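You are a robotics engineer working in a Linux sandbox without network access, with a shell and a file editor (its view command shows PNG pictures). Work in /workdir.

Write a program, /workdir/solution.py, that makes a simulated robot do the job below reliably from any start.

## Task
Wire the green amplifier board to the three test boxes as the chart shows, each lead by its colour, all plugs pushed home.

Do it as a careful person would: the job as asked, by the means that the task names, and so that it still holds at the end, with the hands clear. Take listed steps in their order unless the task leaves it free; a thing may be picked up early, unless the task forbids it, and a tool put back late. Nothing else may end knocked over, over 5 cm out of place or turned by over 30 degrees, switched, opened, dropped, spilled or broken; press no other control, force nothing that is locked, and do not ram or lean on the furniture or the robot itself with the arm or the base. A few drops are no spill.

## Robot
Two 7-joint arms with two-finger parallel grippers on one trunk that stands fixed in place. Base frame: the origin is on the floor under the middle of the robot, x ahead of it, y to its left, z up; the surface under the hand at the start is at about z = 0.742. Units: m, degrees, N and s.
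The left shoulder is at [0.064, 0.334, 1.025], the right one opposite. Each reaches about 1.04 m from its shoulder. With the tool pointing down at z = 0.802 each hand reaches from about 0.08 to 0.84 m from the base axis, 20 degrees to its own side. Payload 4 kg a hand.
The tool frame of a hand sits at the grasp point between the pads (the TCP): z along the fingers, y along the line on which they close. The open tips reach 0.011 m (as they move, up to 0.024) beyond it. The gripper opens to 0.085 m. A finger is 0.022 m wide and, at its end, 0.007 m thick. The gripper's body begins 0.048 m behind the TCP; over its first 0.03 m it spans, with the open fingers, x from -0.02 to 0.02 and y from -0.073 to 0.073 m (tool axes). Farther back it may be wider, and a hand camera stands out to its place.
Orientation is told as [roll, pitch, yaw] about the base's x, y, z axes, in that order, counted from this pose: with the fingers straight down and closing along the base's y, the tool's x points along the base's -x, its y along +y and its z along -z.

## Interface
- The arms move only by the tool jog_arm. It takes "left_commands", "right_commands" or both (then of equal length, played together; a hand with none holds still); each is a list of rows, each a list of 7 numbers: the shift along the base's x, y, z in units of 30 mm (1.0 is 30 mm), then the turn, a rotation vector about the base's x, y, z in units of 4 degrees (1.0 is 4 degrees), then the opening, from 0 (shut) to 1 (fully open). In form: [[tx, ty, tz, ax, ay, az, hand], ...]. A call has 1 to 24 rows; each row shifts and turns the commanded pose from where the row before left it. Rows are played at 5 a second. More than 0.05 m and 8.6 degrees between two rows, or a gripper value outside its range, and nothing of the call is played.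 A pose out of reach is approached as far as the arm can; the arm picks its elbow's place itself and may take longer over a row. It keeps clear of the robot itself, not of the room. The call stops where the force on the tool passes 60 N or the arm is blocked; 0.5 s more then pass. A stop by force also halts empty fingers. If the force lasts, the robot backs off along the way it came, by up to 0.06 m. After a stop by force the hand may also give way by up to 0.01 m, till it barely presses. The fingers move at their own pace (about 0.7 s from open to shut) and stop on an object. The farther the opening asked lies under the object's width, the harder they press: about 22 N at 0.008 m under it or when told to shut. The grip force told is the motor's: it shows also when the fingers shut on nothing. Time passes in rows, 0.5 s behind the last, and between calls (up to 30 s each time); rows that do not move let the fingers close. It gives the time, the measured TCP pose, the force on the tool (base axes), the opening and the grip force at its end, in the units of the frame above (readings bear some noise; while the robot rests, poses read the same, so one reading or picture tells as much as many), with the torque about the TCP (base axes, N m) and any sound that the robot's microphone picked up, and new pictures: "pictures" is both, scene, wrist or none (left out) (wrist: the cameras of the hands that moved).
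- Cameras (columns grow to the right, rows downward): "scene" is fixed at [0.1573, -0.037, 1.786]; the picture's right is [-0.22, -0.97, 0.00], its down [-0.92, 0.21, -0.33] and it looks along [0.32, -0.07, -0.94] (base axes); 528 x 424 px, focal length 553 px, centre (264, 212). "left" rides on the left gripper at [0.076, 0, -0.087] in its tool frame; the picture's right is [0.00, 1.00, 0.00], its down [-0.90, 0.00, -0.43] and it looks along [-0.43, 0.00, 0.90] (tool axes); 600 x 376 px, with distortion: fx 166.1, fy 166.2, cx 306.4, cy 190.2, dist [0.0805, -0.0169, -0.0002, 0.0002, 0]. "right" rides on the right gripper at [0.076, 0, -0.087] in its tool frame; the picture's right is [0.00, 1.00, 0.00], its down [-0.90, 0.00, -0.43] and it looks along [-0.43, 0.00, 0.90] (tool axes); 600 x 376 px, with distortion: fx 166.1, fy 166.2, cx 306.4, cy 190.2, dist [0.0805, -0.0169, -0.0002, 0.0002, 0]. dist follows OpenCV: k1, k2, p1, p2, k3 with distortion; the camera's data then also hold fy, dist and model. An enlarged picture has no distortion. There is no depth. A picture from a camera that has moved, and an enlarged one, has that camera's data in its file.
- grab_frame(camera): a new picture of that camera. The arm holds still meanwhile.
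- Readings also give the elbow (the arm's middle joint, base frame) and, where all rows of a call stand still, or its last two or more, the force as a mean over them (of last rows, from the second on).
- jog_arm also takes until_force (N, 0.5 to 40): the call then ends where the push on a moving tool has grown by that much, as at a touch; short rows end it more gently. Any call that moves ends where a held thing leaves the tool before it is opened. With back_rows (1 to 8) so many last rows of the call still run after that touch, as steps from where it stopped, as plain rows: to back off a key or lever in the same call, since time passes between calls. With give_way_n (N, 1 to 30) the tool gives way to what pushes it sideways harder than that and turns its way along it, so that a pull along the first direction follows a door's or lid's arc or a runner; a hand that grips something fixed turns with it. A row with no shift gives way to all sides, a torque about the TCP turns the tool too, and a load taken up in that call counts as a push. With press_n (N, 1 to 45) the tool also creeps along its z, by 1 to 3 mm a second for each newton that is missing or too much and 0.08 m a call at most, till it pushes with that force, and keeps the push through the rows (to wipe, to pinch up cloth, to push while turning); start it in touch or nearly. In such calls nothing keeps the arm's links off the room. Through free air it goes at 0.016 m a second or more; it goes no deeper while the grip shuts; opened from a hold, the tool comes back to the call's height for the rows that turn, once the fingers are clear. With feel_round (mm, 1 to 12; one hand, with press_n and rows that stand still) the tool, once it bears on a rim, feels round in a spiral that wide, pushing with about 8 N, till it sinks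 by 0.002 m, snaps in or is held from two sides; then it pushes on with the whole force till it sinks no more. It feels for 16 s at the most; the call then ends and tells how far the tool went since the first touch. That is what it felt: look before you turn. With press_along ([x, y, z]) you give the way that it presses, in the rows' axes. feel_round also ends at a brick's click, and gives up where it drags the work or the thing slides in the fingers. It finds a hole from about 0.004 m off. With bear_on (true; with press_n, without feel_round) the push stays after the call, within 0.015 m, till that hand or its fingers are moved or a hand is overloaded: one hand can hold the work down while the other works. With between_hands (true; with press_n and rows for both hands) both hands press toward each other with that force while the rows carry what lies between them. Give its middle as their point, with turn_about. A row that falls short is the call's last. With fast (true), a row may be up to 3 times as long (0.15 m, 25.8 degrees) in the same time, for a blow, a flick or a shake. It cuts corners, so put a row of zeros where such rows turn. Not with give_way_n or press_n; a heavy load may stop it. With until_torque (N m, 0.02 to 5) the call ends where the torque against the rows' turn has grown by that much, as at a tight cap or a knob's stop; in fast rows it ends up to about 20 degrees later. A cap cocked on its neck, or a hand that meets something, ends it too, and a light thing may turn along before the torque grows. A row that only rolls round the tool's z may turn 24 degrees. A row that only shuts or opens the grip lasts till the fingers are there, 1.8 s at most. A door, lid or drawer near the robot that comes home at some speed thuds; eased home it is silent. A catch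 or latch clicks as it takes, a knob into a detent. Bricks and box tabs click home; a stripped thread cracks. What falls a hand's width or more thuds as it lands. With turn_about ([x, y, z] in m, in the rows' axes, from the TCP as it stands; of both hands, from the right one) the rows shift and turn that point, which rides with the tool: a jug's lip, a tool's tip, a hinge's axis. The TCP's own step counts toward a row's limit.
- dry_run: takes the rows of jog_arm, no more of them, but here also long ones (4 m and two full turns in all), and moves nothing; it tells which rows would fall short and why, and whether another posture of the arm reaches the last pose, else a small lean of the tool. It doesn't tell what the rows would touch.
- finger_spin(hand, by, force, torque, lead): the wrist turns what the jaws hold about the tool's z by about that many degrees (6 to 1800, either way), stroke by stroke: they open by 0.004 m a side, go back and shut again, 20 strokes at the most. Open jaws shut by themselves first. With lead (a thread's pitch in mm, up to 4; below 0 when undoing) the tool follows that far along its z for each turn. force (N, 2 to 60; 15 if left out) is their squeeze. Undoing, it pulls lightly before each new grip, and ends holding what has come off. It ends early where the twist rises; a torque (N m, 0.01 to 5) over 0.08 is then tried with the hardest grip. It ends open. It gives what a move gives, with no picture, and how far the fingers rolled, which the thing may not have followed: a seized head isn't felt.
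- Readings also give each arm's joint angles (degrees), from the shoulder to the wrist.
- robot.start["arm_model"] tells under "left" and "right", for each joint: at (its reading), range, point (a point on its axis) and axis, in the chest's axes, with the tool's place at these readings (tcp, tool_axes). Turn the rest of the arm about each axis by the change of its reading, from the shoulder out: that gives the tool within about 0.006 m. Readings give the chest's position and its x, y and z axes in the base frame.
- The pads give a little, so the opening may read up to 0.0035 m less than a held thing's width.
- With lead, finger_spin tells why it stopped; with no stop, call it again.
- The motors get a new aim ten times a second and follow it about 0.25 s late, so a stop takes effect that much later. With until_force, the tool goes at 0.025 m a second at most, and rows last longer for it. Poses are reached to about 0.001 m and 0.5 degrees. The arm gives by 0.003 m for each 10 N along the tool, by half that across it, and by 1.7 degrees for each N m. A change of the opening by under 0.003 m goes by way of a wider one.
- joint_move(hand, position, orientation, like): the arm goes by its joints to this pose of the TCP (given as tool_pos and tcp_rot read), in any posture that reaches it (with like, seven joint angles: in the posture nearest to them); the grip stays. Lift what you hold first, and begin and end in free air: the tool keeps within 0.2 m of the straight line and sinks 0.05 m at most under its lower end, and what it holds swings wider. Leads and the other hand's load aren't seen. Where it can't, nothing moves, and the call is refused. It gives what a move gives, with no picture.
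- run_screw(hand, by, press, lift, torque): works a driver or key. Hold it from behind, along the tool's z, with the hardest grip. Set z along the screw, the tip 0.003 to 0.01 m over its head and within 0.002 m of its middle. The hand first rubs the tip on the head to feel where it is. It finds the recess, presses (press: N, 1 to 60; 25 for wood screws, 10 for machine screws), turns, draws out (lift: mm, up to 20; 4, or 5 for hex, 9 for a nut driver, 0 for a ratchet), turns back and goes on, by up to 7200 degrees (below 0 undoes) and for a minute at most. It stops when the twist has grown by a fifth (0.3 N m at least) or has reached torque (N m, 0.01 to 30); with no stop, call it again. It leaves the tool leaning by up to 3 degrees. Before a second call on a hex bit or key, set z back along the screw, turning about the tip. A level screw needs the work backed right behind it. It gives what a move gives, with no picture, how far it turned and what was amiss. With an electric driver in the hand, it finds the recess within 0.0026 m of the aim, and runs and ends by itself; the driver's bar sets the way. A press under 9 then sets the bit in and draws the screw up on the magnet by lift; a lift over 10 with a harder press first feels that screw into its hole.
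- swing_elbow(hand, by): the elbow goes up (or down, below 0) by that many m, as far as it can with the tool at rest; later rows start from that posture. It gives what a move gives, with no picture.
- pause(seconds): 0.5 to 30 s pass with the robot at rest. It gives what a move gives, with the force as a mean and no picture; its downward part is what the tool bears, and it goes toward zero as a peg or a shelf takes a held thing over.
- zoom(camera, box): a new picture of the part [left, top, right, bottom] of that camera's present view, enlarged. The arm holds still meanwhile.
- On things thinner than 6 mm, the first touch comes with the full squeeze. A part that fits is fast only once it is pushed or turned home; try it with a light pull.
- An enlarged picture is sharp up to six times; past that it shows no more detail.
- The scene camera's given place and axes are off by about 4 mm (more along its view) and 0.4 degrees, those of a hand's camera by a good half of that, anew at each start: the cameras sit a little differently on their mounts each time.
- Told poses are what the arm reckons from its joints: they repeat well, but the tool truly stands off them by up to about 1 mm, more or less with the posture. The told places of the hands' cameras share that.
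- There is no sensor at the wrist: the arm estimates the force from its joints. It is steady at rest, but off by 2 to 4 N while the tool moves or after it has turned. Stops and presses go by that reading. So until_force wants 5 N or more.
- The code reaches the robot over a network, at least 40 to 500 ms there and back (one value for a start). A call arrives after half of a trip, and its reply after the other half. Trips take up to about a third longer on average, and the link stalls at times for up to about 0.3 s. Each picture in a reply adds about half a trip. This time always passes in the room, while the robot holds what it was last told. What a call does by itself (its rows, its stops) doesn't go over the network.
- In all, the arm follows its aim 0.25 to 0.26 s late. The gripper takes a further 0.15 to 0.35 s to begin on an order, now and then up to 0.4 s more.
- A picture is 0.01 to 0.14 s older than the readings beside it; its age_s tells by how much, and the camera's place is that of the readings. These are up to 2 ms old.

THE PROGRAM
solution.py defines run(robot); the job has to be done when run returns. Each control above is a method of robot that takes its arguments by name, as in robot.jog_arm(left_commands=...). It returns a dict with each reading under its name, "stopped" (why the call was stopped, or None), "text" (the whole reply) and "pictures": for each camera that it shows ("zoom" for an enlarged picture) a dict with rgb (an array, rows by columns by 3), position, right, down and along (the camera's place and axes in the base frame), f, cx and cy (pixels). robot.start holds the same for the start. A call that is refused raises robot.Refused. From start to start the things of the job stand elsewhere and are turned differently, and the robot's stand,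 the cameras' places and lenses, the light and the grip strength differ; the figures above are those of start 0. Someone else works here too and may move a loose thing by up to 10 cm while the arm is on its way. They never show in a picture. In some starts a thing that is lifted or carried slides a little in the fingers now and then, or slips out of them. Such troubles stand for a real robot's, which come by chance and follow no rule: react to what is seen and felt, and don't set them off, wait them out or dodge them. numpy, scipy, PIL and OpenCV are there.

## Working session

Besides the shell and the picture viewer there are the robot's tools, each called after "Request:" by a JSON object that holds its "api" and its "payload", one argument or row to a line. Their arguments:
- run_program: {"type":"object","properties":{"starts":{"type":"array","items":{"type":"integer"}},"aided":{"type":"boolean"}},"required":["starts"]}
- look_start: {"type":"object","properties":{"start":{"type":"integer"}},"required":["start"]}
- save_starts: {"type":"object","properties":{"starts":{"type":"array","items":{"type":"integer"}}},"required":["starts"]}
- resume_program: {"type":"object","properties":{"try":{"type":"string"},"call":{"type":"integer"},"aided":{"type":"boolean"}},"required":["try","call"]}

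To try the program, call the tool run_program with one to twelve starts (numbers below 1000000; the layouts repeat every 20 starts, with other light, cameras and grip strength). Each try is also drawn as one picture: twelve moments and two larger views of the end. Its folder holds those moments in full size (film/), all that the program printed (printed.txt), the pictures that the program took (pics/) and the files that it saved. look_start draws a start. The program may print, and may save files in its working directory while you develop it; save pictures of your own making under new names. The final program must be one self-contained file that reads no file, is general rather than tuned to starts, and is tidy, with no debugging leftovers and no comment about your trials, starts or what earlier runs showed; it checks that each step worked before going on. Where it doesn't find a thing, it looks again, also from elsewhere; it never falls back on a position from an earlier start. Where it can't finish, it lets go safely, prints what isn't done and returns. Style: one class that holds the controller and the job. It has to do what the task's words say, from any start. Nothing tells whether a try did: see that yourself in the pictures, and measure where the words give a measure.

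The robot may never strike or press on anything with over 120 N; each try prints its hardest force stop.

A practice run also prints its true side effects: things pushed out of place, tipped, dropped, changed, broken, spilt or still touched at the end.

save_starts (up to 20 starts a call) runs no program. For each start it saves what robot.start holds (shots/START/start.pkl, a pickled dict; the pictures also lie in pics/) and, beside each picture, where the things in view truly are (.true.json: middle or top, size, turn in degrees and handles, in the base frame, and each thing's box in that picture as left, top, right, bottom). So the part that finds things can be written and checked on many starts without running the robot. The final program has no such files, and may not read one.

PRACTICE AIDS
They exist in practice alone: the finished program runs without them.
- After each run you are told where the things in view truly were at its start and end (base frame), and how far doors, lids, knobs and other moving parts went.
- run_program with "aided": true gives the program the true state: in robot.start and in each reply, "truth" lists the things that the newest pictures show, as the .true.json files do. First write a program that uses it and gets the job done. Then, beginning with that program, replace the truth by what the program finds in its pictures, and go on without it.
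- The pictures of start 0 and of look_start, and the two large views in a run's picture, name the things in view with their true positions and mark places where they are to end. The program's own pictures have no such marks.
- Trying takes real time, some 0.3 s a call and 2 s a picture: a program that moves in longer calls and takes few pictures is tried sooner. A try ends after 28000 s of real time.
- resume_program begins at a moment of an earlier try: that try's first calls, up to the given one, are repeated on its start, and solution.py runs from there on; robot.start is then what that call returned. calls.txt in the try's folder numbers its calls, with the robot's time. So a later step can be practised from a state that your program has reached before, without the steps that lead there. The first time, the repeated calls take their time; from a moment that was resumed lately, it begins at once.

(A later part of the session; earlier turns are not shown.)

```bash
cd /workdir && cat src/30_camera.py src/40_survey.py src/45_chart.py src/50_plugs.py
```

```text
    # ------------------------------------------------------------------ cameras

    @staticmethod
    def project(picture, points):
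        """Pixels of base-frame points."""
        offset = np.asarray(points) - picture["position"]
        depth = np.maximum(offset @ picture["along"], 1e-3)
        x, y = offset @ picture["right"] / depth, offset @ picture["down"] / depth
        if picture.get("dist") is not None:
            square = np.minimum(x * x + y * y, 4.0)
            scale = 1 + picture["dist"][0] * square + picture["dist"][1] * square ** 2
            x, y = x * scale, y * scale
        return np.stack([x * picture["f"] + picture["cx"], y * picture["f"] + picture["cy"]], axis=-1)

    def sample(self, picture, points, image=None):
        """What the picture shows at base-frame points (rows x columns x 3), and where it shows anything."""
        pixels = self.project(picture, points).astype(np.float32)
        height, width = picture["rgb"].shape[:2]
        inside = ((pixels >= 0) & (pixels <= (width - 1, height - 1))).all(axis=-1)
        image = picture["rgb"].astype(np.float32) if image is None else image
        return cv2.remap(image, pixels[..., 0], pixels[..., 1], cv2.INTER_LINEAR, None, cv2.BORDER_REPLICATE), inside

    @staticmethod
    def colour_cast(picture):
        """The logarithmic tint of camera and light, from a wide picture; most of the room is grey."""
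        tones = np.log(picture["rgb"].reshape(-1, 3).astype(np.float32) + 6)
        return np.median(tones - tones[:, 1:2], axis=0)

    def camera(self, hand):
        """The hand camera's data at the hand's present pose."""
        first = self.start["pictures"][hand]
        turn = Rotation.from_euler("xyz", self.start[hand + "_tcp_rot"], degrees=True)
        position, axes = self.pose(hand)
        turn = axes @ (turn.as_matrix() @ FINGERS_DOWN).T
        view = dict(first, position=position + turn @ (first["position"] - self.start[hand + "_tool_pos"]))
        view.update({name: turn @ first[name] for name in ("right", "down", "along")})
        return view

    @staticmethod
    def remounted(picture, error):
        """The picture with its camera shifted and turned by `error`, given in the camera's axes."""
        axes = np.array([picture["right"], picture["down"], picture["along"]]).T
        right, down, along = (axes @ cv2.Rodrigues(error[3:])[0]).T
        return dict(picture, position=picture["position"] + axes @ error[:3], right=right, down=down, along=along)

    def look(self, hand, centre, reach):
        """An enlarged picture of the space within `reach` (m, along x, y, z) of the centre."""
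        corners = centre + np.array(np.meshgrid(*[[-1, 1]] * 3)).reshape(3, -1).T * reach
        view = self.camera(hand)
        pixels = self.project(view, corners)
        size = np.array(view["rgb"].shape[1::-1])
        low, high = np.clip(pixels.min(axis=0), 0, size), np.clip(pixels.max(axis=0), 0, size)
        half = size * np.clip(((high - low) / size).max(), 1 / 6, 0.75) / 2
        middle = np.clip((low + high) / 2, half, size - half)
        box = [int(round(value)) for value in (*(middle - half), *(middle + half))]
        picture = self.call("zoom", camera=hand, box=box)["pictures"]["zoom"]
        return dict(self.remounted(picture, self.mount[hand]), cast=self.cast[hand])

    @staticmethod
    def grid(centre, half_x, half_y, cell):
        """Points of a level plane round the centre; rows run along x, columns along y."""
        xs = np.arange(-round(half_x / cell), round(half_x / cell) + 1) * cell
        ys = np.arange(-round(half_y / cell), round(half_y / cell) + 1) * cell
        x, y = np.meshgrid(xs, ys, indexing="ij")
        return np.asarray(centre) + np.stack([x, y, 0 * x], axis=-1)

    def to_station(self, points):
        """Base-frame points as (beyond the board's row of sockets, left of its middle)."""
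        origin, axes = self.station
        return (np.asarray(points) - origin) @ axes[:, :2]

    def from_station(self, beyond, left, z):
        origin, axes = self.station
        return np.r_[(origin + axes @ [beyond, left, 0])[:2], z]

    # ------------------------------------------------------------------ finding the sockets

    def find_board(self, picture):
        """Look for a row of six gold rings on green; returns (score, middle of the row, its turn)."""
        cell = 0.002
        points = self.grid((0.52, -0.08, TABLE_Z + BOARD_HEIGHT), 0.25, 0.36, cell)
        top, inside = self.sample(picture, points)
        red, green = np.log(top[..., 0] + 8), np.log(top[..., 1] + 8)
        disc = cv2.getStructuringElement(cv2.MORPH_ELLIPSE, (7, 7)).astype(np.float32)
        around = cv2.getStructuringElement(cv2.MORPH_ELLIPSE, (17, 17)).astype(np.float32)
        around[2:15, 2:15] *= 1 - cv2.getStructuringElement(cv2.MORPH_ELLIPSE, (13, 13))
        brighter = cv2.filter2D(red, -1, disc / disc.sum()) - cv2.filter2D(red, -1, around / around.sum())
        greener = cv2.filter2D(green - red, -1, around / around.sum())
        ring = np.clip(np.minimum(brighter, greener), 0, 0.6) * inside
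        best = (0.0, None, 0.0)
        for turn in np.radians(np.arange(-20, 20.1, 1.0)):
            way = np.array([np.cos(turn), -np.sin(turn)]) * PITCH / cell
            row = sum(cv2.warpAffine(ring, np.c_[np.eye(2), (i - 2.5) * way], ring.shape[::-1]) for i in range(6)) / 6
            peak = np.unravel_index(row.argmax(), row.shape)
            if row[peak] > best[0]:
                best = (row[peak], points[peak], turn)
        return best

    def ring_scores(self, picture, centre, reach, cell):
        """How well each point of a level patch fits the middle of a socket's ring and hole."""
        margin = round(0.011 / cell)
        points = self.grid(centre, reach[0] + margin * cell, reach[1] + margin * cell, cell)
        top, inside = self.sample(picture, points)
        top = cv2.GaussianBlur(np.sqrt(top), (0, 0), 0.0003 / cell)
        gx, gy = cv2.Sobel(top, cv2.CV_32F, 0, 1), cv2.Sobel(top, cv2.CV_32F, 1, 0)
        along, across = (gx * gx - gy * gy).sum(axis=2), 2 * (gx * gy).sum(axis=2)
        strength = (gx * gx + gy * gy).sum(axis=2) + (0.002 * 8 / 0.0003 * cell * 2) ** 2 * 150
        x, y = self.grid((0, 0, 0), margin * cell, margin * cell, cell).transpose(2, 0, 1)[:2]
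        radius, angle = np.hypot(x, y), np.arctan2(y, x)
        ring = 0.0085 if centre[2] < TABLE_Z + (BOARD_HEIGHT + BOX_HEIGHT) / 2 else 0.0080
        outer, inner = np.exp(-((radius - ring) / 0.0007) ** 2), np.exp(-((radius - 0.0025) / 0.0007) ** 2)
        weight = 0.6 * outer / outer.sum() + 0.4 * inner / inner.sum()
        score = (cv2.filter2D(along / strength * inside, -1, weight * np.cos(2 * angle))
                 + cv2.filter2D(across / strength * inside, -1, weight * np.sin(2 * angle)))
        return score[margin:-margin, margin:-margin], points[margin:-margin, margin:-margin]

    def find_ring(self, picture, centre, reach):
        """The middle of the socket within `reach` of the centre, at the centre's height, and its score."""
        score, points = self.ring_scores(picture, centre, (reach, reach), 0.0003)
        peak = np.maximum(score - 0.9 * score.max(), 0)
        if not peak.any():
            return centre, 0.0
        return (points * peak[..., None]).sum(axis=(0, 1)) / peak.sum(), float(score.max())

    def locate_station(self, x, y):
        """Look for the board from above this place; it gives the frame of the work place. Returns whether it is seen."""
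        self.park("right")
        if not self.travel("left", (x, y, 1.0), self.attitude(0, 12)):
            return False
        picture = self.look("left", np.array([x + 0.03, y - 0.05, 0.78]), (0.17, 0.2, 0))
        score, middle, turn = self.find_board(picture)
        if score < 0.35:
            return False
        # Glare on a ring at the end of the row can put the row off by one, so the rings' shapes decide that.
        axes = Rotation.from_euler("z", turn).as_matrix()
        rings = [self.find_ring(picture, middle + (i - 3.5) * PITCH * axes[:, 1], 0.008)[1] for i in range(8)]
        middle = middle + (np.convolve(rings, np.ones(6), "valid").argmax() - 1) * PITCH * axes[:, 1]
        self.station, self.wall_y = (middle, axes), middle[1] - 0.403
        return True

    def rings_in_view(self, picture):
        """The sockets that a picture shows, {(row, index): (point, score)}; the index counts from the left."""
        seen = {}
        for i in range(6):
            guess = self.from_station(0, (2.5 - i) * PITCH, TABLE_Z + BOARD_HEIGHT)
            seen["board", i] = self.find_ring(picture, guess, 0.012)
        for box in range(3):
            guess = self.from_station(0.072, (1 - box) * 0.095, TABLE_Z + BOX_HEIGHT)
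            cell = 0.0006
            score, points = self.ring_scores(picture, guess, (0.03, 0.025 + PITCH / 2), cell)
            pair = cv2.dilate(score, np.ones((7, 3)))
            half = round(PITCH / 2 / cell)
            pair = pair[:, 2 * half:] + pair[:, :-2 * half]
            middle = points[:, half:-half][np.unravel_index(pair.argmax(), pair.shape)]
            for side in range(2):
                seen["box", 2 * box + side] = self.find_ring(picture, middle + (0, (0.5 - side) * PITCH, 0), 0.006)
        return {name: point for name, (point, score) in seen.items() if score > 0.55}

    def survey(self):
        """Measure the twelve sockets from several sides, and with them how the hands' cameras sit on their mounts."""
        middle = self.from_station(0.035, 0, TABLE_Z + 0.045)
        sights = []
        for hand in HANDS:
            self.park(OTHER[hand])
            for roll, lean, ahead, height in ((33, LEAN, 0.0, 0.14), (33, 0, 0.03, 0.17), (115, 0, 0.05, 0.17),
                                              (200, 0, 0.04, 0.15), (60, 20, 0.01, 0.19)):
                axes = self.attitude(self.azimuth(hand, middle) + roll, lean)
                if self.travel(hand, middle + height * UP - ahead * self.unit(axes[:, 0] * (1, 1, 0)), axes):
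                    picture = self.look(hand, middle, (0.05, 0.135, 0))
                    sights += [(hand, picture, *ring) for ring in self.rings_in_view(picture).items()]
        names = sorted({sight[2] for sight in sights})
        if len(names) < 12:
            return False
        first = np.array([np.median([sight[3] for sight in sights if sight[2] == name], axis=0) for name in names])
        leeway = np.tile([0.0025] * 3 + [0.004] * 3, 2)

        def places(values):
            return first + np.c_[values[14:].reshape(12, 2), np.repeat(values[12:14], 6)]

        def misfits(values):
            points, errors = places(values), [values[:12] / leeway, values[12:14] / 0.001]
            for hand, picture, name, point in sights:
                view = self.remounted(picture, values[6 * HANDS.index(hand):][:6])
                pixels = self.project(view, points[names.index(name)]) - self.project(picture, point)
                errors.append(pixels * np.linalg.norm(point - picture["position"]) / picture["f"] / 0.0012)
            return np.concatenate(errors)

        values = least_squares(misfits, np.zeros(38), loss="soft_l1", x_scale=0.001, max_nfev=15).x
        self.note("calibration", values[:14] * 1000, len(sights), np.percentile(np.abs(misfits(values)[14:]) * 1.2, [50, 90, 100]))
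        for hand, error in zip(HANDS, values[:12].reshape(2, 6)):
            self.mount[hand] = self.mount[hand] + error
        self.sockets = dict(zip(names, places(values)))
        return True

    # ------------------------------------------------------------------ reading the chart

    def wiring_in_view(self, picture):
        """The leads that a picture of the chart shows, as (colour, board index, box index), or None."""
        green = cv2.morphologyEx((self.likeness(picture, "green") > 0.5).astype(np.uint8), cv2.MORPH_OPEN, np.ones((9, 9)))
        contours = cv2.findContours(green, cv2.RETR_EXTERNAL, cv2.CHAIN_APPROX_NONE)[0]
        for contour in sorted(contours, key=cv2.contourArea, reverse=True)[:2]:
            edge = contour[:, 0].astype(np.float32)
            corners = np.float32([edge[np.argmax(edge @ way)] for way in ((1, -1), (-1, -1), (-1, 1), (1, 1))])
            warp = cv2.getPerspectiveTransform(np.float32([(-0.5, 0), (0.5, 0), (0.5, 1), (-0.5, 1)]), corners)
            image = cv2.medianBlur(picture["rgb"], 3).astype(np.float32) + 6

            def tones(places):
                pixels = cv2.perspectiveTransform(np.float32([places]), warp)
                return np.log(cv2.remap(image, pixels, None, cv2.INTER_LINEAR, None, cv2.BORDER_REPLICATE)[0])

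            paper = np.median(tones([(u, v) for u in (-0.54, 0.54) for v in (0.2, 0.5, 0.8)]), axis=0)

            def unlikeness(places):
                errors = (tones(places) - paper)[:, None] - np.log(CHART_INKS)
                return np.linalg.norm(errors - 0.4 * errors.mean(axis=2, keepdims=True), axis=2)

            board = np.array([((i - 2.5) * 0.153, 0.78) for i in range(6)])
            boxes = np.array([((i // 2 - 1) * 0.368 + (i % 2 - 0.5) * 0.153, 1.42) for i in range(6)])
            ends = list(zip(*(linear_sum_assignment(unlikeness(dots).T)[1] for dots in (board, boxes))))
            drawn = [np.any([unlikeness(np.linspace(board[start], boxes[end], 30) + (aside, 0)).argmin(axis=1) == ink
                             for aside in (-0.008, -0.004, 0, 0.004, 0.008)], axis=0).mean()
                     for ink, (start, end) in enumerate(ends)]
            self.note("chart", drawn)
            if min(drawn) > 0.6:
                return [(colour, int(start), int(end)) for colour, (start, end) in zip(COLOURS, ends)]
        return None

    def read_chart(self):
        """Look at the chart that stands behind the boxes; returns its leads, or None."""
        self.park("right")
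        for beyond, left, height, widen in ((0.08, 0.02, 0.3, 1), (0.05, 0.06, 0.33, 1.3), (0.06, -0.03, 0.27, 1.3), (0, 0, 0.33, 1.7)):
            if self.travel("left", self.from_station(beyond, left, TABLE_Z + height), self.attitude(0, LEAN)):
                picture = self.look("left", self.from_station(0.315, 0, TABLE_Z + 0.1), widen * np.array([0.045, 0.2, 0.085]))
                leads = self.wiring_in_view(picture)
                if leads:
                    return leads
        return None

    # ------------------------------------------------------------------ finding plugs

    @staticmethod
    def unit(vectors):
        return vectors / np.linalg.norm(vectors, axis=-1, keepdims=True)

    @staticmethod
    def likeness(picture, colour):
        """For each pixel, from 0 to 1, how well it suits a lead of this colour."""
        image = np.log(cv2.GaussianBlur(picture["rgb"].astype(np.float32), (0, 0), 1.0) + 6) - picture["cast"]
        red, green, blue = image.transpose(2, 0, 1)
        brightest, darkest = image.max(axis=2), image.min(axis=2)
        light = brightest - np.percentile(brightest, 85)
        tint = brightest - darkest
        margin = {"red": (red - np.maximum(green, blue) - 0.4) / 0.25,
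                  "yellow": (np.minimum(red, green) - blue - 0.36) / 0.3,
                  "green": (green - np.maximum(red, blue) - 0.13) / 0.15,
                  "blue": (blue - np.maximum(red, green) - 0.3) / 0.18,
                  "black": np.minimum((-light - 0.55) / 0.3, (0.55 - tint) / 0.2),
                  "white": np.minimum((light + 0.9) / 0.3, (0.23 - tint) / 0.09)}[colour]
        return np.clip(margin, 0, 1)

    @staticmethod
    def gradients(image, blur):
        """Products xx, xy and yy of the colour gradient, scaled so that they don't depend on the blur."""
        smooth = cv2.GaussianBlur(np.sqrt(image.astype(np.float32)), (0, 0), blur)
        gx, gy = (cv2.Sobel(smooth, cv2.CV_32F, *order, scale=blur / 8) for order in ((1, 0), (0, 1)))
        return np.dstack([(gx * gx).sum(axis=2), (gx * gy).sum(axis=2), (gy * gy).sum(axis=2)])

    @staticmethod
    def outline(gripped=False):
        """Short strokes on a plug's outline, as (along the axis, to the side, toward the eye) from its middle."""
        tip, front, back = -BODY / 2 - PIN, -BODY / 2, BODY / 2
        around = np.radians(np.linspace(-65, 65, 17))
        arc = np.c_[0 * around, np.sin(around), np.cos(around)]
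        lines = [(tip, 0, 0) + 0.0009 * arc[2::4], (front, 0, 0) + BODY_RADIUS * arc,
                 (back - 0.0004, 0, 0) + BODY_RADIUS * arc[::4]]
        flanks = (((tip + 0.0003, 0.001), (tip + 0.0025, PIN_RADIUS), 2),
                  ((tip + 0.003, PIN_RADIUS), (front - 0.005, PIN_RADIUS), 5),
                  ((front + 0.001, BODY_RADIUS), (front + 0.007 if gripped else back - 0.001, BODY_RADIUS), 9),
                  ((back + 0.003, 0.00355), (back + TAIL, 0.0025), 6),
                  ((back + TAIL + 0.001, CABLE_RADIUS), (back + TAIL + 0.007, CABLE_RADIUS), 3))
        lines += [np.linspace((*start, 0), (*end, 0), count) * (1, side, 1)
                  for start, end, count in flanks for side in (-1, 1)]
        return np.concatenate([np.stack([line[:-1], line[1:]], axis=1) for line in lines])

    def plug_scores(self, picture, gradients, likeness, strokes, middles, ways, faint):
        """How well plugs at these poses fit a picture; edges count fully when they are well above `faint`."""
        side = self.unit(np.cross(ways, picture["position"] - middles))
        frames = np.stack([ways, side, np.cross(side, ways)], axis=1)
        ends = middles[:, None, None] + strokes @ frames[:, None]
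        dx, dy = self.unit(np.diff(self.project(picture, ends), axis=2)[:, :, 0] + 1e-9).transpose(2, 0, 1)
        products, inside = self.sample(picture, ends.mean(axis=2), gradients)
        xx, xy, yy = products.transpose(2, 0, 1)
        across = np.sqrt(np.maximum(xx * dy * dy - 2 * xy * dx * dy + yy * dx * dx, 0))
        along = np.sqrt(np.maximum(xx * dx * dx + 2 * xy * dx * dy + yy * dy * dy, 0))
        shape = (inside * (across - along) / (across + along + faint)).mean(axis=1)
        within = [(s, y, 0.005) for s in (-0.012, -0.004, 0.004, 0.011) for y in (-0.003, 0, 0.003)]
        within += [(s, 0, 0.002) for s in (0.019, 0.023, 0.028)]
        beside = [(s, y * sign, 0) for s, y in ((-0.022, 0.005), (-0.028, 0.005), (0.022, 0.006), (0.029, 0.005))
                  for sign in (-1, 1)]
        skin, backdrop = (self.sample(picture, middles[:, None] + np.array(spots) @ frames, likeness)[0].mean(axis=1)
                          for spots in (within, beside))
        return shape * skin * (1 - 0.25 * backdrop)

    def plug_rater(self, pictures, colour, near, blur, faint, gripped=False):
        """A function that scores poses (middles, ways) of a plug in each of the pictures."""
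        strokes, views = self.outline(gripped), []
        for picture in pictures:
            scale = picture["f"] / np.linalg.norm(near - picture["position"])
            likeness = np.maximum(self.likeness(picture, colour), 0.6 * gripped)
            views.append((picture, self.gradients(picture["rgb"], max(1.0, blur * scale)), likeness))
        return lambda middles, ways: np.array([self.plug_scores(*view, strokes, middles, ways, faint) for view in views])

    def fit_plug(self, pictures, colour, guess, shift, turn, gripped=False):
        """The pose near the guess that best fits all pictures. The rows of `shift` and `turn` span its leeway."""
        leeway = np.block([[np.array(shift), np.zeros((len(shift), 3))], [np.zeros((len(turn), 3)), np.array(turn)]])
        mean, spread = np.zeros(len(leeway)), np.eye(len(leeway))

        def poses(steps):
            values = np.r_[guess.middle, guess.way] + steps @ leeway
            return values[:, :3], self.unit(values[:, 3:])

        for blur, faint, rounds in ((0.0009, 0.6, 7), (0.0002, 1.5, 12)):
            rate = self.plug_rater(pictures, colour, guess.middle, blur, faint, gripped)
            for _ in range(rounds):
                steps = self.random.multivariate_normal(mean, spread, 300)
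                best = steps[np.argsort(0.001 * (steps ** 2).sum(axis=1) - rate(*poses(steps)).mean(axis=0))[:30]]
                spread = 0.25 * spread + 0.75 * (best - mean).T @ (best - mean) / len(best)
                mean = best.mean(axis=0)
            spread = 2 * spread
        middles, ways = poses(mean[None])
        score = self.plug_rater(pictures, colour, guess.middle, 0.0002, 0.25, gripped)(middles, ways).min()
        return Plug(score, middles[0], ways[0])

    def triangulate_plug(self, sights, colour, centre, reach):
        """The plug within `reach` of the centre that best fits two sights: (picture, rough poses in it)."""
        pictures = [picture for picture, _ in sights]
        rate = self.plug_rater(pictures, colour, centre, 0.0009, 0.6)
        depths, tips = (values.reshape(-1, 1) for values in
                        np.meshgrid(np.arange(-reach, reach, 0.002), np.radians(np.arange(-60, 61, 12))))
        rough = []
        for picture, guesses in sights:
            for guess in guesses:
                ray = self.unit(guess.middle - picture["position"])
                middles = guess.middle + ((centre - guess.middle) @ ray + depths) * ray
                ways = np.cos(tips) * self.unit(guess.way - (guess.way @ ray) * ray) + np.sin(tips) * ray
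                scores = rate(middles, ways).min(axis=0)
                rough.append(Plug(scores.max(), middles[scores.argmax()], ways[scores.argmax()]))
        fits = [self.fit_plug(pictures, colour, guess, np.eye(3) * 0.002, np.eye(3) * 0.1)
                for guess in self.distinct(rough, 0.004)[:2]]
        return max(fits, key=lambda fit: fit.score, default=Plug(0.0, centre, UP))

    @staticmethod
    def distinct(plugs, apart):
        """The plugs, best first, without those that lie close to a better one and point the same way."""
        kept = []
        for plug in sorted(plugs, key=lambda plug: -plug.score):
            if all(np.linalg.norm(plug.middle - known.middle) > apart or plug.way @ known.way < 0.9 for known in kept):
                kept.append(plug)
        return kept

    def scan_plugs(self, picture, colour, points, turns, count):
        """Rough poses of plugs that lie in a plane, given as a 1 mm grid, turned from its first axis by `turns`."""
        flat, inside = self.sample(picture, points)
        likeness = self.sample(picture, points, self.likeness(picture, colour))[0] * inside
        if likeness.sum() < 100:
            return []
        xx, xy, yy = self.gradients(flat, 1.0).transpose(2, 0, 1)
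        edges = [cv2.GaussianBlur(part * inside / (xx + yy + 0.1), (0, 0), 0.6) for part in (yy - xx, 2 * xy)]
        strokes = self.outline()[..., :2] * 1000
        body = np.array([[s, y] for s in range(-12, 13) for y in range(-4, 5)])
        scores = []
        for turn in turns:
            rotation = np.array([[np.cos(turn), np.sin(turn)], [-np.sin(turn), np.cos(turn)]])
            steps = np.diff(strokes @ rotation, axis=1)[:, 0]
            angles = 2 * np.arctan2(steps[:, 1], steps[:, 0])
            kernels = np.zeros((3, 71, 71), np.float32)
            for kernel, places, weights in zip(kernels, (strokes.mean(axis=1),) * 2 + (body,),
                                               (-np.cos(angles), -np.sin(angles), 1.0)):
                np.add.at(kernel, tuple(np.round(places @ rotation + 35).astype(int).T), weights / len(places))
            first, second, skin = (cv2.filter2D(image, -1, kernel) for image, kernel in zip(edges + [likeness], kernels))
            scores.append((first + second) * skin)
        score, best_turn = np.max(scores, axis=0), np.array(turns)[np.argmax(scores, axis=0)]
        peaks = np.argwhere((score == cv2.dilate(score, np.ones((11, 11)))) & (score > 0.12))
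        axes = np.array([points[1, 0] - points[0, 0], points[0, 1] - points[0, 0]])
        ways = self.unit(np.dstack([np.cos(best_turn), np.sin(best_turn)]) @ axes)
        plugs = [Plug(score[i, j], points[i, j], ways[i, j]) for i, j in peaks]
        return sorted(plugs, key=lambda plug: -plug.score)[:count]

    def fit_lying(self, pictures, colour, guess, propped):
        """Fit a plug that lies level at the guess's height or, if `propped`, may also be raised and tipped."""
        shift, turn = [*np.eye(3)[:2] * 0.002], [np.cross(UP, guess.way) * 0.08]
        if propped:
            shift, turn = shift + [0.007 * self.unit(guess.middle - pictures[0]["position"])], turn + [0.25 * UP]
        return self.fit_plug(pictures, colour, guess, shift, turn)

    def lying_plugs(self, picture, colour, centre, reach, propped=False):
        """The plugs of a colour that lie within `reach` (x, y) of the centre, at about its height; best first."""
        points = self.grid(centre, reach[0] + 0.03, reach[1] + 0.03, 0.001)
        plugs = [max((self.fit_lying([picture], colour, guess._replace(way=sign * guess.way), propped) for sign in (1, -1)),
                     key=lambda fit: fit.score)
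                 for guess in self.scan_plugs(picture, colour, points, np.radians(np.arange(0, 360, 7.5)), 4)]
        return self.distinct([plug for plug in plugs if plug.score > 0.38], 0.009)

    def hanging_guesses(self, picture, colour, centre, reach):
        """Rough poses of plugs that hang, pin down, within `reach` of the centre; they are right but for their depth."""
        ray = centre - picture["position"]
        side = self.unit(np.cross(UP, ray))
        up = self.unit(np.cross(ray, side))
        flat = self.grid((0, 0, 0), reach + 0.03, reach + 0.02, 0.001)
        guesses = []
        for scale in (0.86, 1.0, 1.16):
            for stretch in (1.03, 1.2, 1.55):
                points = picture["position"] + scale * (ray + flat[..., :1] * up / stretch + flat[..., 1:2] * side)
                guesses += self.scan_plugs(picture, colour, points, np.radians(np.arange(-72, 73, 8)), 2)
        distance = np.linalg.norm(ray)
        return self.distinct([guess._replace(middle=picture["position"] + distance * self.unit(guess.middle - picture["position"]))
                              for guess in guesses], 0.004)[:4]
```

```bash
cd /workdir && cat src/60_pick.py src/70_take.py
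```

```text
    # ------------------------------------------------------------------ picking a lead up

    def look_over(self, hand, turn):
        """Take pictures of the hand's side of the table; each turn takes them from another place."""
        beyond, left = [(-0.06, 0.2), (-0.1, 0.26), (0.02, 0.14), (0.08, 0.22)][turn]
        position = self.from_station(beyond, SIDE[hand] * left, TABLE_Z + 0.27)
        self.park(OTHER[hand])
        if self.travel(hand, position, self.easy(hand, position, 10)):
            for left in (0.3, 0.0) if hand == "left" else (-0.26,):
                for beyond in (-0.11, 0.11):
                    centre = self.from_station(beyond, left, TABLE_Z + BODY_RADIUS)
                    self.overview.append((self.look(hand, centre, (0.13, 0.17, 0)), centre))

    def level(self, point):
        """How high over the table a thing lies at this place."""
        beyond, left = self.to_station(point)
        if abs(left) < 0.125 and -0.085 < beyond < 0.025:
            return BOARD_HEIGHT
        return BOX_HEIGHT if abs(left) < 0.135 and 0.045 < beyond < 0.155 else 0.0

    def spot_lead(self, colour):
        """Roughly where a plug of this colour lies, or None. Looks anew, from elsewhere, if the overview shows none."""
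        for turn in range(4):
            if not self.overview:
                for hand in HANDS:
                    self.look_over(hand, turn)
            for propped, height in product((False, True), (0.0, BOARD_HEIGHT, BOX_HEIGHT)):
                plugs = [plug for picture, centre in self.overview if height == 0 or abs(self.to_station(centre)[1]) < 0.1
                         for plug in self.lying_plugs(picture, colour, centre + height * UP, (0.11, 0.15), propped)
                         if (propped or self.level(plug.middle) == height) and self.to_station(plug.middle)[0] < 0.22
                         and self.times_tried(plug.middle, 0.02) < 3]
                if plugs:
                    return max(plugs, key=lambda plug: plug.score - 0.1 * self.times_tried(plug.middle, 0.06))
            self.overview = []
            for hand in HANDS * (turn == 1):
                self.shake_off(hand)
        return None

    def times_tried(self, point, within):
        return sum(np.linalg.norm(point - tried) < within for tried in self.tried_grips)

    def crowding(self, picture, plug, along):
        """What speaks against gripping a lying plug at `along` from its middle."""
        side = self.unit(np.cross(UP, plug.way))
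        flat = self.grid((along, 0, 0), 0.012, 0.025, 0.001)
        points = plug.middle + flat[..., :1] * plug.way + flat[..., 1:2] * side
        shares = [self.sample(picture, points, self.likeness(picture, colour))[0] for colour in COLOURS]
        taken = np.max([share - np.percentile(share, 30) for share in shares], axis=0)
        under_fingers = max(taken[:, 7:18].mean(), taken[:, -18:-7].mean())
        spot = plug.middle + along * plug.way
        beyond, left = self.to_station(spot)
        room = min(np.hypot(max(0, abs(left) - 0.135), max(0, -0.085 - beyond)), left + 0.39, 0.46 - left)
        return (under_fingers + 3 * max(0, 0.07 - room) + 1200 * along ** 2 - 0.3 * plug.score
                + 0.2 * self.times_tried(spot, 0.004) + 0.1 * self.times_tried(spot, 0.015))

    @staticmethod
    def pinching(spot, axes, short=0.0):
        """The pose in which the fingertips reach just past a spot on a lying plug's axis, or stand `short` of that."""
        return spot - (0.0205 + 0.008 * np.abs(axes[2, :2]).sum() + short) * axes[:, 2], axes

    def pick_attitude(self, hand, spot, way):
        """Fingers down across a plug, turned and tipped so that the arm can take it and lift it; None if it can't."""
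        heading = np.degrees(np.arctan2(way[1], way[0]))

        def effort(axes):
            position = self.pinching(spot, axes)[0]
            for q in self.postures(hand, position, axes)[:1]:
                high = self.follow(hand, q, (position + 0.3 * UP, axes))
                if high is not None and self.clearance(hand, q) > 0.003:
                    return (self.discomfort(hand, q) + self.discomfort(hand, high) + 10 * (1 + axes[2, 2])
                            + 0.15 * np.abs(q - self.joints(hand)).max())
            return np.inf

        for tip in (0, 7, 10, 13, 16, 20):
            off_wall = Rotation.from_rotvec(-tip * np.sign(way[0]) * self.unit(way * (1, 1, 0)), degrees=True).as_matrix()
            choices = [off_wall @ self.attitude(heading + roll, lean) for roll in (0, 180) for lean in (0, -10, 10)]
            efforts = [effort(axes) for axes in choices]
            if min(efforts) < np.inf:
                return choices[np.argmin(efforts)]
        return None

    def pick(self, colour):
        """Find the lead, take it across one of its plugs and lift it clear. Returns whether a hand has it."""
        rough = self.spot_lead(colour)
        if rough is None:
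            return False
        hand = "left" if self.to_station(rough.middle)[1] > 0 else "right"
        self.park(OTHER[hand])
        self.opening[hand] = 0.019 / 0.085
        position = rough.middle + 0.16 * UP
        position[1] = max(position[1], self.wall_y + 0.13)
        if not self.travel(hand, position, self.easy(hand, position, 0)):
            self.tried_grips.append(rough.middle)
            return False
        picture = self.look(hand, rough.middle, (0.075, 0.075, 0))
        plugs = (self.lying_plugs(picture, colour, rough.middle, (0.06, 0.06), rough.way[2] != 0)
                 or self.lying_plugs(picture, colour, rough.middle, (0.06, 0.06), True))
        if not plugs:
            self.tried_grips.append(rough.middle)
            return False
        plug, along = min(product(plugs, (0, -0.005, 0.005, -0.01, 0.01, -0.015, 0.015)),
                          key=lambda grip: self.crowding(picture, *grip))
        self.tried_grips.append(plug.middle + along * plug.way)
        if not self.take_lying(hand, colour, plug, along, picture):
            self.draw_out(hand, colour, min(plugs, key=lambda plug: self.crowding(picture, plug, PIN_GRIP)), picture)
            return False
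        self.tried_grips = []
        if not (self.shift(hand, 0.06 * UP, step=0.012) and self.rise(hand, 0.34, step=0.025)):
            return False
        return self.lift_high(hand)

    def take_lying(self, hand, colour, plug, along, first_picture):
        """Come down over a lying plug, look at it once more, and grip it at `along` from its middle."""
        width = 2 * (PIN_RADIUS if along == PIN_GRIP else BODY_RADIUS)
        self.opening[hand] = (width + 0.007) / 0.085
        spot = plug.middle + along * plug.way
        axes = self.pick_attitude(hand, spot, plug.way)
        if axes is None or not (self.rise(hand, 0.12) and self.travel(hand, *self.pinching(spot, axes, 0.125))
                                and self.jog({hand: self.pinching(spot, axes, 0.055)})):
            return False
        propped = plug.way[2] != 0
        pictures = [self.look(hand, plug.middle, (0.04, 0.04, 0))] + [first_picture] * int(propped)
        plug = self.fit_lying(pictures, colour, plug, propped)
        self.note("lying", plug, along)
        if plug.score < 0.3:
            return False
        spot = plug.middle + along * plug.way
        goal = self.pinching(np.r_[spot[:2], max(spot[2], TABLE_Z + BODY_RADIUS)], axes)[0]
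        # Onto a pin the fingers slide from the front, pushing back what lies next to it.
        run_up = 0.025 * (along == PIN_GRIP) * self.unit(plug.way * (1, 1, 0))
        self.jog({hand: (goal - run_up - 0.02 * axes[:, 2], axes)}, 0.01, until_force=10)
        self.jog({hand: (goal - run_up + 0.004 * propped * axes[:, 2], axes)}, 0.005, until_force=8)
        if run_up.any():
            self.shift(hand, run_up, step=0.005, until_force=8)
        if self.pose(hand)[0][2] > goal[2] + 0.002:
            return False
        if not width - 0.003 < self.grip(hand, 0) < width + 0.0016:
            self.grip(hand, width + 0.007)
            return False
        self.holds[hand], self.in_hand[hand] = "across", (axes.T @ (plug.middle - goal), axes.T @ plug.way)
        return True

    def draw_out(self, hand, colour, plug, picture):
        """Draw a plug that lies too close to other things to a freer place, by its pin."""
        level = self.unit(plug.way * (1, 1, 0))
        shifts = [-0.05 * Rotation.from_euler("z", turn, degrees=True).apply(level) for turn in (0, -35, 35, -70, 70)]
        by = min(shifts, key=lambda by: self.crowding(picture, plug._replace(middle=plug.middle + by), 0) + 8 * by @ level)
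        if self.take_lying(hand, colour, plug, PIN_GRIP, picture):
            self.steps(hand, [0.006 * UP] * 2 + [by / 5] * 5 + [-0.005 * UP] * 2, until_force=12)
            self.grip(hand, 0.012)
    # ------------------------------------------------------------------ getting both plugs upright in the hands

    def meeting_place(self):
        """Where a plug is to hang when a hand takes it: over the free table beside the board."""
        return np.array([0.52, self.station[0][1] + 0.19, TABLE_Z + 0.18])

    @staticmethod
    def tcp_for(plug, axes):
        """Where the tool stands to hold a plug with the front of its body clear of the fingertips."""
        return plug.middle + 0.009 * plug.way - 0.012 * axes[:, 2]

    @staticmethod
    def aligning(start, end):
        """The least turn from one direction into another."""
        axis = np.cross(start, end)
        sine = np.linalg.norm(axis) + 1e-9
        return Rotation.from_rotvec(axis / sine * np.arctan2(sine, start @ end)).as_matrix()

    def carrying(self, hand, position, roll=0, lean=60):
        """The attitude at a place in which the cable leaves the held plug away from the hand."""
        if self.holds[hand] != "across":
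            return self.easy(hand, position, 15, roll)
        axes = self.easy(hand, position, lean, roll + 15 * (hand == "right"))
        return axes if self.in_hand[hand][1][0] > 0 else axes * (-1, -1, 1)

    def hanging_pose(self, hand, roll=0):
        """The pose in which the holding hand lets the lead's other plug hang at the meeting place."""
        place = self.meeting_place()
        axes = self.carrying(hand, place, roll)
        middle, way = self.in_hand[hand]
        ahead = self.unit(axes @ way * (1, 1, 0))
        hang = 0.025 * ahead - 0.32 * UP if self.holds[hand] == "across" else 0.04 * ahead - 0.232 * UP
        return place - hang - axes @ middle, axes

    def lift_high(self, hand):
        """Raise a lead that was just picked up till it hangs clear of all that stands on the table."""
        (x, y, _), axes = self.pose(hand)
        position = np.array([np.clip(x, 0.46, 0.58), max(y, self.wall_y + 0.19), TABLE_Z + 0.49])
        leaning = self.attitude(self.azimuth(hand, position), 25)[:, 2]
        return (self.travel(hand, position, self.aligning(axes[:, 2], leaning) @ axes, step=0.025)
                or self.travel(hand, position, self.easy(hand, position, 25), step=0.025))

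    def taking(self, hand, plug, roll=0, lean=LEAN):
        """The pose just short of an upright plug, and the one in which the fingers hold it."""
        axes = self.easy(hand, plug.middle, lean, roll + 30 * (hand == "right"))
        axes = self.aligning(UP, self.unit(plug.way - 0.5 * (plug.way @ axes[:, 1]) * axes[:, 1])) @ axes
        goal = self.tcp_for(plug, axes)
        return (goal - 0.05 * np.cross(axes[:, 1], plug.way), axes), (goal, axes)

    def find_hanging(self, hand, colour):
        """Measure the hanging plug from two sides, with the fingers out of the way; None if it isn't seen."""
        place, sights = self.meeting_place(), []
        goal, axes = self.taking(hand, Plug(0.0, place, UP))[1]
        self.grip(hand, 0.005)
        for back, aside, up in ((0.07, 0.07, 0.07), (0.07, -0.05, 0.07), (0.07, 0.09, 0.04), (0.07, -0.07, 0.04),
                                (0.08, 0.05, 0.11), (0.08, -0.04, 0.11), (0.07, 0.07, 0.07)):
            position = goal - back * np.cross(axes[:, 1], UP) + aside * SIDE[hand] * axes[:, 1] + up * UP
            if self.holds[OTHER[hand]] and self.travel(hand, position, axes):
                wider = 0.04 * (len(sights) > 2)
                picture = self.look(hand, place, np.array([0.035, 0.035, 0.06]) + wider)
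                sights.append((picture, self.hanging_guesses(picture, colour, place, 0.05 + wider)))
                if len(sights) > 1:
                    plug = self.triangulate_plug(sights[-2:], colour, place, 0.06 + wider)
                    self.note("hanging", plug, plug.middle - place)
                    if plug.score > 0.29:
                        return plug
        return None

    def keep_grip(self, hand, plug):
        """Remember how the plug sits in the hand; the fingers have pressed it into the plane between them."""
        position, axes = self.pose(hand)
        self.in_hand[hand] = (axes.T @ (plug.middle - position) * (1, 0, 1), self.unit(axes.T @ plug.way * (1, 0, 1)))

    def sticks_out(self, hand):
        """How far the body of the held plug stands out beyond the fingertips."""
        middle, way = self.in_hand[hand]
        return (np.array([0.011, 0, 0.024]) - middle) @ way + BODY / 2

    def check_grip(self, hand, colour, picture, fresh=False):
        """Measure the held plug in a picture of that hand. Returns whether it sits fit for plugging in."""
        position, axes = self.pose(hand)
        middle, way = position + axes @ self.in_hand[hand][0], axes @ self.in_hand[hand][1]
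        across = np.cross(axes[:, 1], way)

        def fitted(slid, leeway):
            return self.fit_plug([picture], colour, Plug(0, middle + slid * way, way),
                                 [0.003 * way, 0.003 * leeway * across, 0.001 * axes[:, 1]],
                                 [0.06 * leeway * across, 0.01 * axes[:, 1]], True)

        # One picture tells depth poorly, so a plug that was measured before counts as turned only on clear signs.
        turned = max((fitted(slid, 1) for slid in (0, -0.006, 0.006, 0.012, 0.018)), key=lambda fit: fit.score)
        unturned = fitted(0, 0.08)
        plug = turned if fresh or turned.score > unturned.score + 0.06 else unturned
        if plug.score > 0.2:
            self.in_hand[hand] = (axes.T @ (plug.middle - position), axes.T @ plug.way)
        lean, out = np.degrees(np.arctan2(*-self.in_hand[hand][1][::2])), self.sticks_out(hand)
        self.note("grip", hand, plug.score, *self.in_hand[hand], lean, out, "was", turned.score, unturned.score)
        if fresh:
            fit = plug.score > 0.26 and abs(lean - LEAN) < 14 and 0.002 < out < 0.02
        else:
            fit = abs(lean - LEAN) < 22 and -0.005 < out < 0.02
        self.holds[hand] = "upright" if fit else "askew"
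        return fit

    def take_hanging(self, hand, colour, attempt):
        """Let the other hand's lead hang, and take its free plug. Returns whether that worked."""
        holder = OTHER[hand]
        rolls = (0, -25, 25, 0, 25, -25, 0)[attempt % 5:]
        if not any(self.travel(holder, *self.hanging_pose(holder, roll), step=0.025) for roll in rolls):
            return False
        plug = self.find_hanging(hand, colour)
        if plug is None or not self.holds[holder]:
            return False

        def effort(choice):
            q, cost = self.joints(hand), 0.0
            for pose in (*self.taking(hand, plug, *choice), self.beside(hand, hand)):
                q = self.follow(hand, q, pose)
                if q is None:
                    return np.inf
                cost += 0.5 * self.discomfort(hand, q) + 4 * max(0, 0.3 - q[5])
            roll, off = abs(choice[0]), abs(choice[1] - LEAN)
            return cost + 0.003 * roll + 0.02 * off + 2 * (off > 12)

        choice = min(((roll, LEAN + more) for roll in range(-60, 61, 20) for more in (0, -5, 5, -10, 10, 18, 25)), key=effort)
        before, goal = self.taking(hand, plug, *choice)
        self.note("take", choice, effort(choice))
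        self.opening[hand] = 0.6
        if effort(choice) == np.inf or not self.jog({hand: before}, 0.025):
            return False
        if self.jog({hand: goal}, 0.012) and 0.0095 < self.grip(hand, 0) < 0.0135:
            self.keep_grip(hand, plug)
            self.check_grip(hand, colour, self.look(hand, plug.middle, (0.008, 0.008, 0.033)), fresh=True)
            if self.draw_ahead(hand) and self.side_by_side(hand):
                return True
            if not self.holds[holder]:
                return False
        self.grip(hand, 0.05)
        self.shift(hand, before[0] - goal[0])
        return False

    def held_middle(self, hand, pose):
        return pose[0] + pose[1] @ self.in_hand[hand][0]

    def draw_ahead(self, lower):
        """Swing the straight cable away from the lower hand, so that it can't fall over that hand when it goes slack."""
        upper, end = OTHER[lower], self.beside(lower, lower)
        high, axes = self.pose(upper)
        length = np.linalg.norm(self.held_middle(upper, (high, axes)) - self.held_middle(lower, self.pose(lower)))
        ahead = self.unit(self.unit((self.beside(upper, lower)[0] - end[0]) * (1, 1, 0))
                          + 0.6 * self.unit(end[1][:, 2] * (1, 1, 0)))
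        axes = axes if self.holds[upper] == "across" else self.easy(upper, high, 25)
        for pose, tilt, share in zip(self.between(self.pose(lower), end, 2), np.radians((20, 40)), (0.97, 0.93)):
            middle = self.held_middle(lower, pose) + share * length * (np.sin(tilt) * ahead + np.cos(tilt) * UP)
            if not self.carry({lower: pose, upper: (middle - axes @ self.in_hand[upper][0], axes)}, 0.02, until_force=12):
                return False
        return True

    def beside(self, hand, lower):
        """A hand's pose while both hold the lead: each is ahead of the other, so that the cable can't hook on them."""
        position = self.meeting_place() + ((-0.06, 0.05, 0) if hand == "left" else (0.08, -0.06, 0))
        if hand == lower:
            return position + 0.03 * UP, self.easy(hand, position, 25, 15 * (hand == "right"))
        return position + 0.1 * UP, self.carrying(hand, position)

    def side_by_side(self, lower):
        """Bring the hands together over the meeting place, the lead slack between them."""
        return self.carry({hand: self.beside(hand, lower) for hand in HANDS}, 0.022, until_force=12)

    def let_hang(self, hand):
        """Let go of this hand's plug so that it hangs from the other hand."""
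        position, axes = self.hanging_pose(OTHER[hand])
        aside = position + ((-0.02, 0.16, -0.07) if hand == "left" else (0.14, -0.07, -0.07))
        if not self.carry({OTHER[hand]: (position, axes), hand: (aside, self.carrying(hand, aside))}, 0.022, until_force=15):
            self.side_by_side(hand)
        self.grip(hand, 0.05)
        return self.shift(hand, (0, 0.07 * SIDE[hand], 0.02))

    def lay_down(self, hand):
        """Lower the hand's lead onto the free table, drawing it out on the way, and let go of it there."""
        x, y, _ = self.meeting_place()
        self.park(OTHER[hand])
        self.rise(hand, 0.38, step=0.025)
        for ahead, height in ((0.04, 0.38), (0.04, 0.2), (-0.07, 0.09)):
            position = np.array([x + ahead, y + 0.05, TABLE_Z + height])
            self.travel(hand, position, self.easy(hand, position, 20), step=0.025)
        self.shift(hand, (TABLE_Z + 0.055 - self.pose(hand)[0][2]) * UP, step=0.005, until_force=8)
        self.grip(hand, 0.05)
        self.shake_off(hand)

    def shake_off(self, hand):
        """Tip the empty hand over the free table, with either side down, so that a lead that hangs on it slides off."""
        position = self.meeting_place() + (0.06, 0.05, 0.07)
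        self.park(OTHER[hand])
        self.rise(hand, 0.19)
        for roll, side in ((0, (1, 1, 1)), (15, (-1, -1, 1))):
            self.travel(hand, position, self.easy(hand, position, 65, roll - 30 * (hand == "left")) * side)
        self.park(hand)
```

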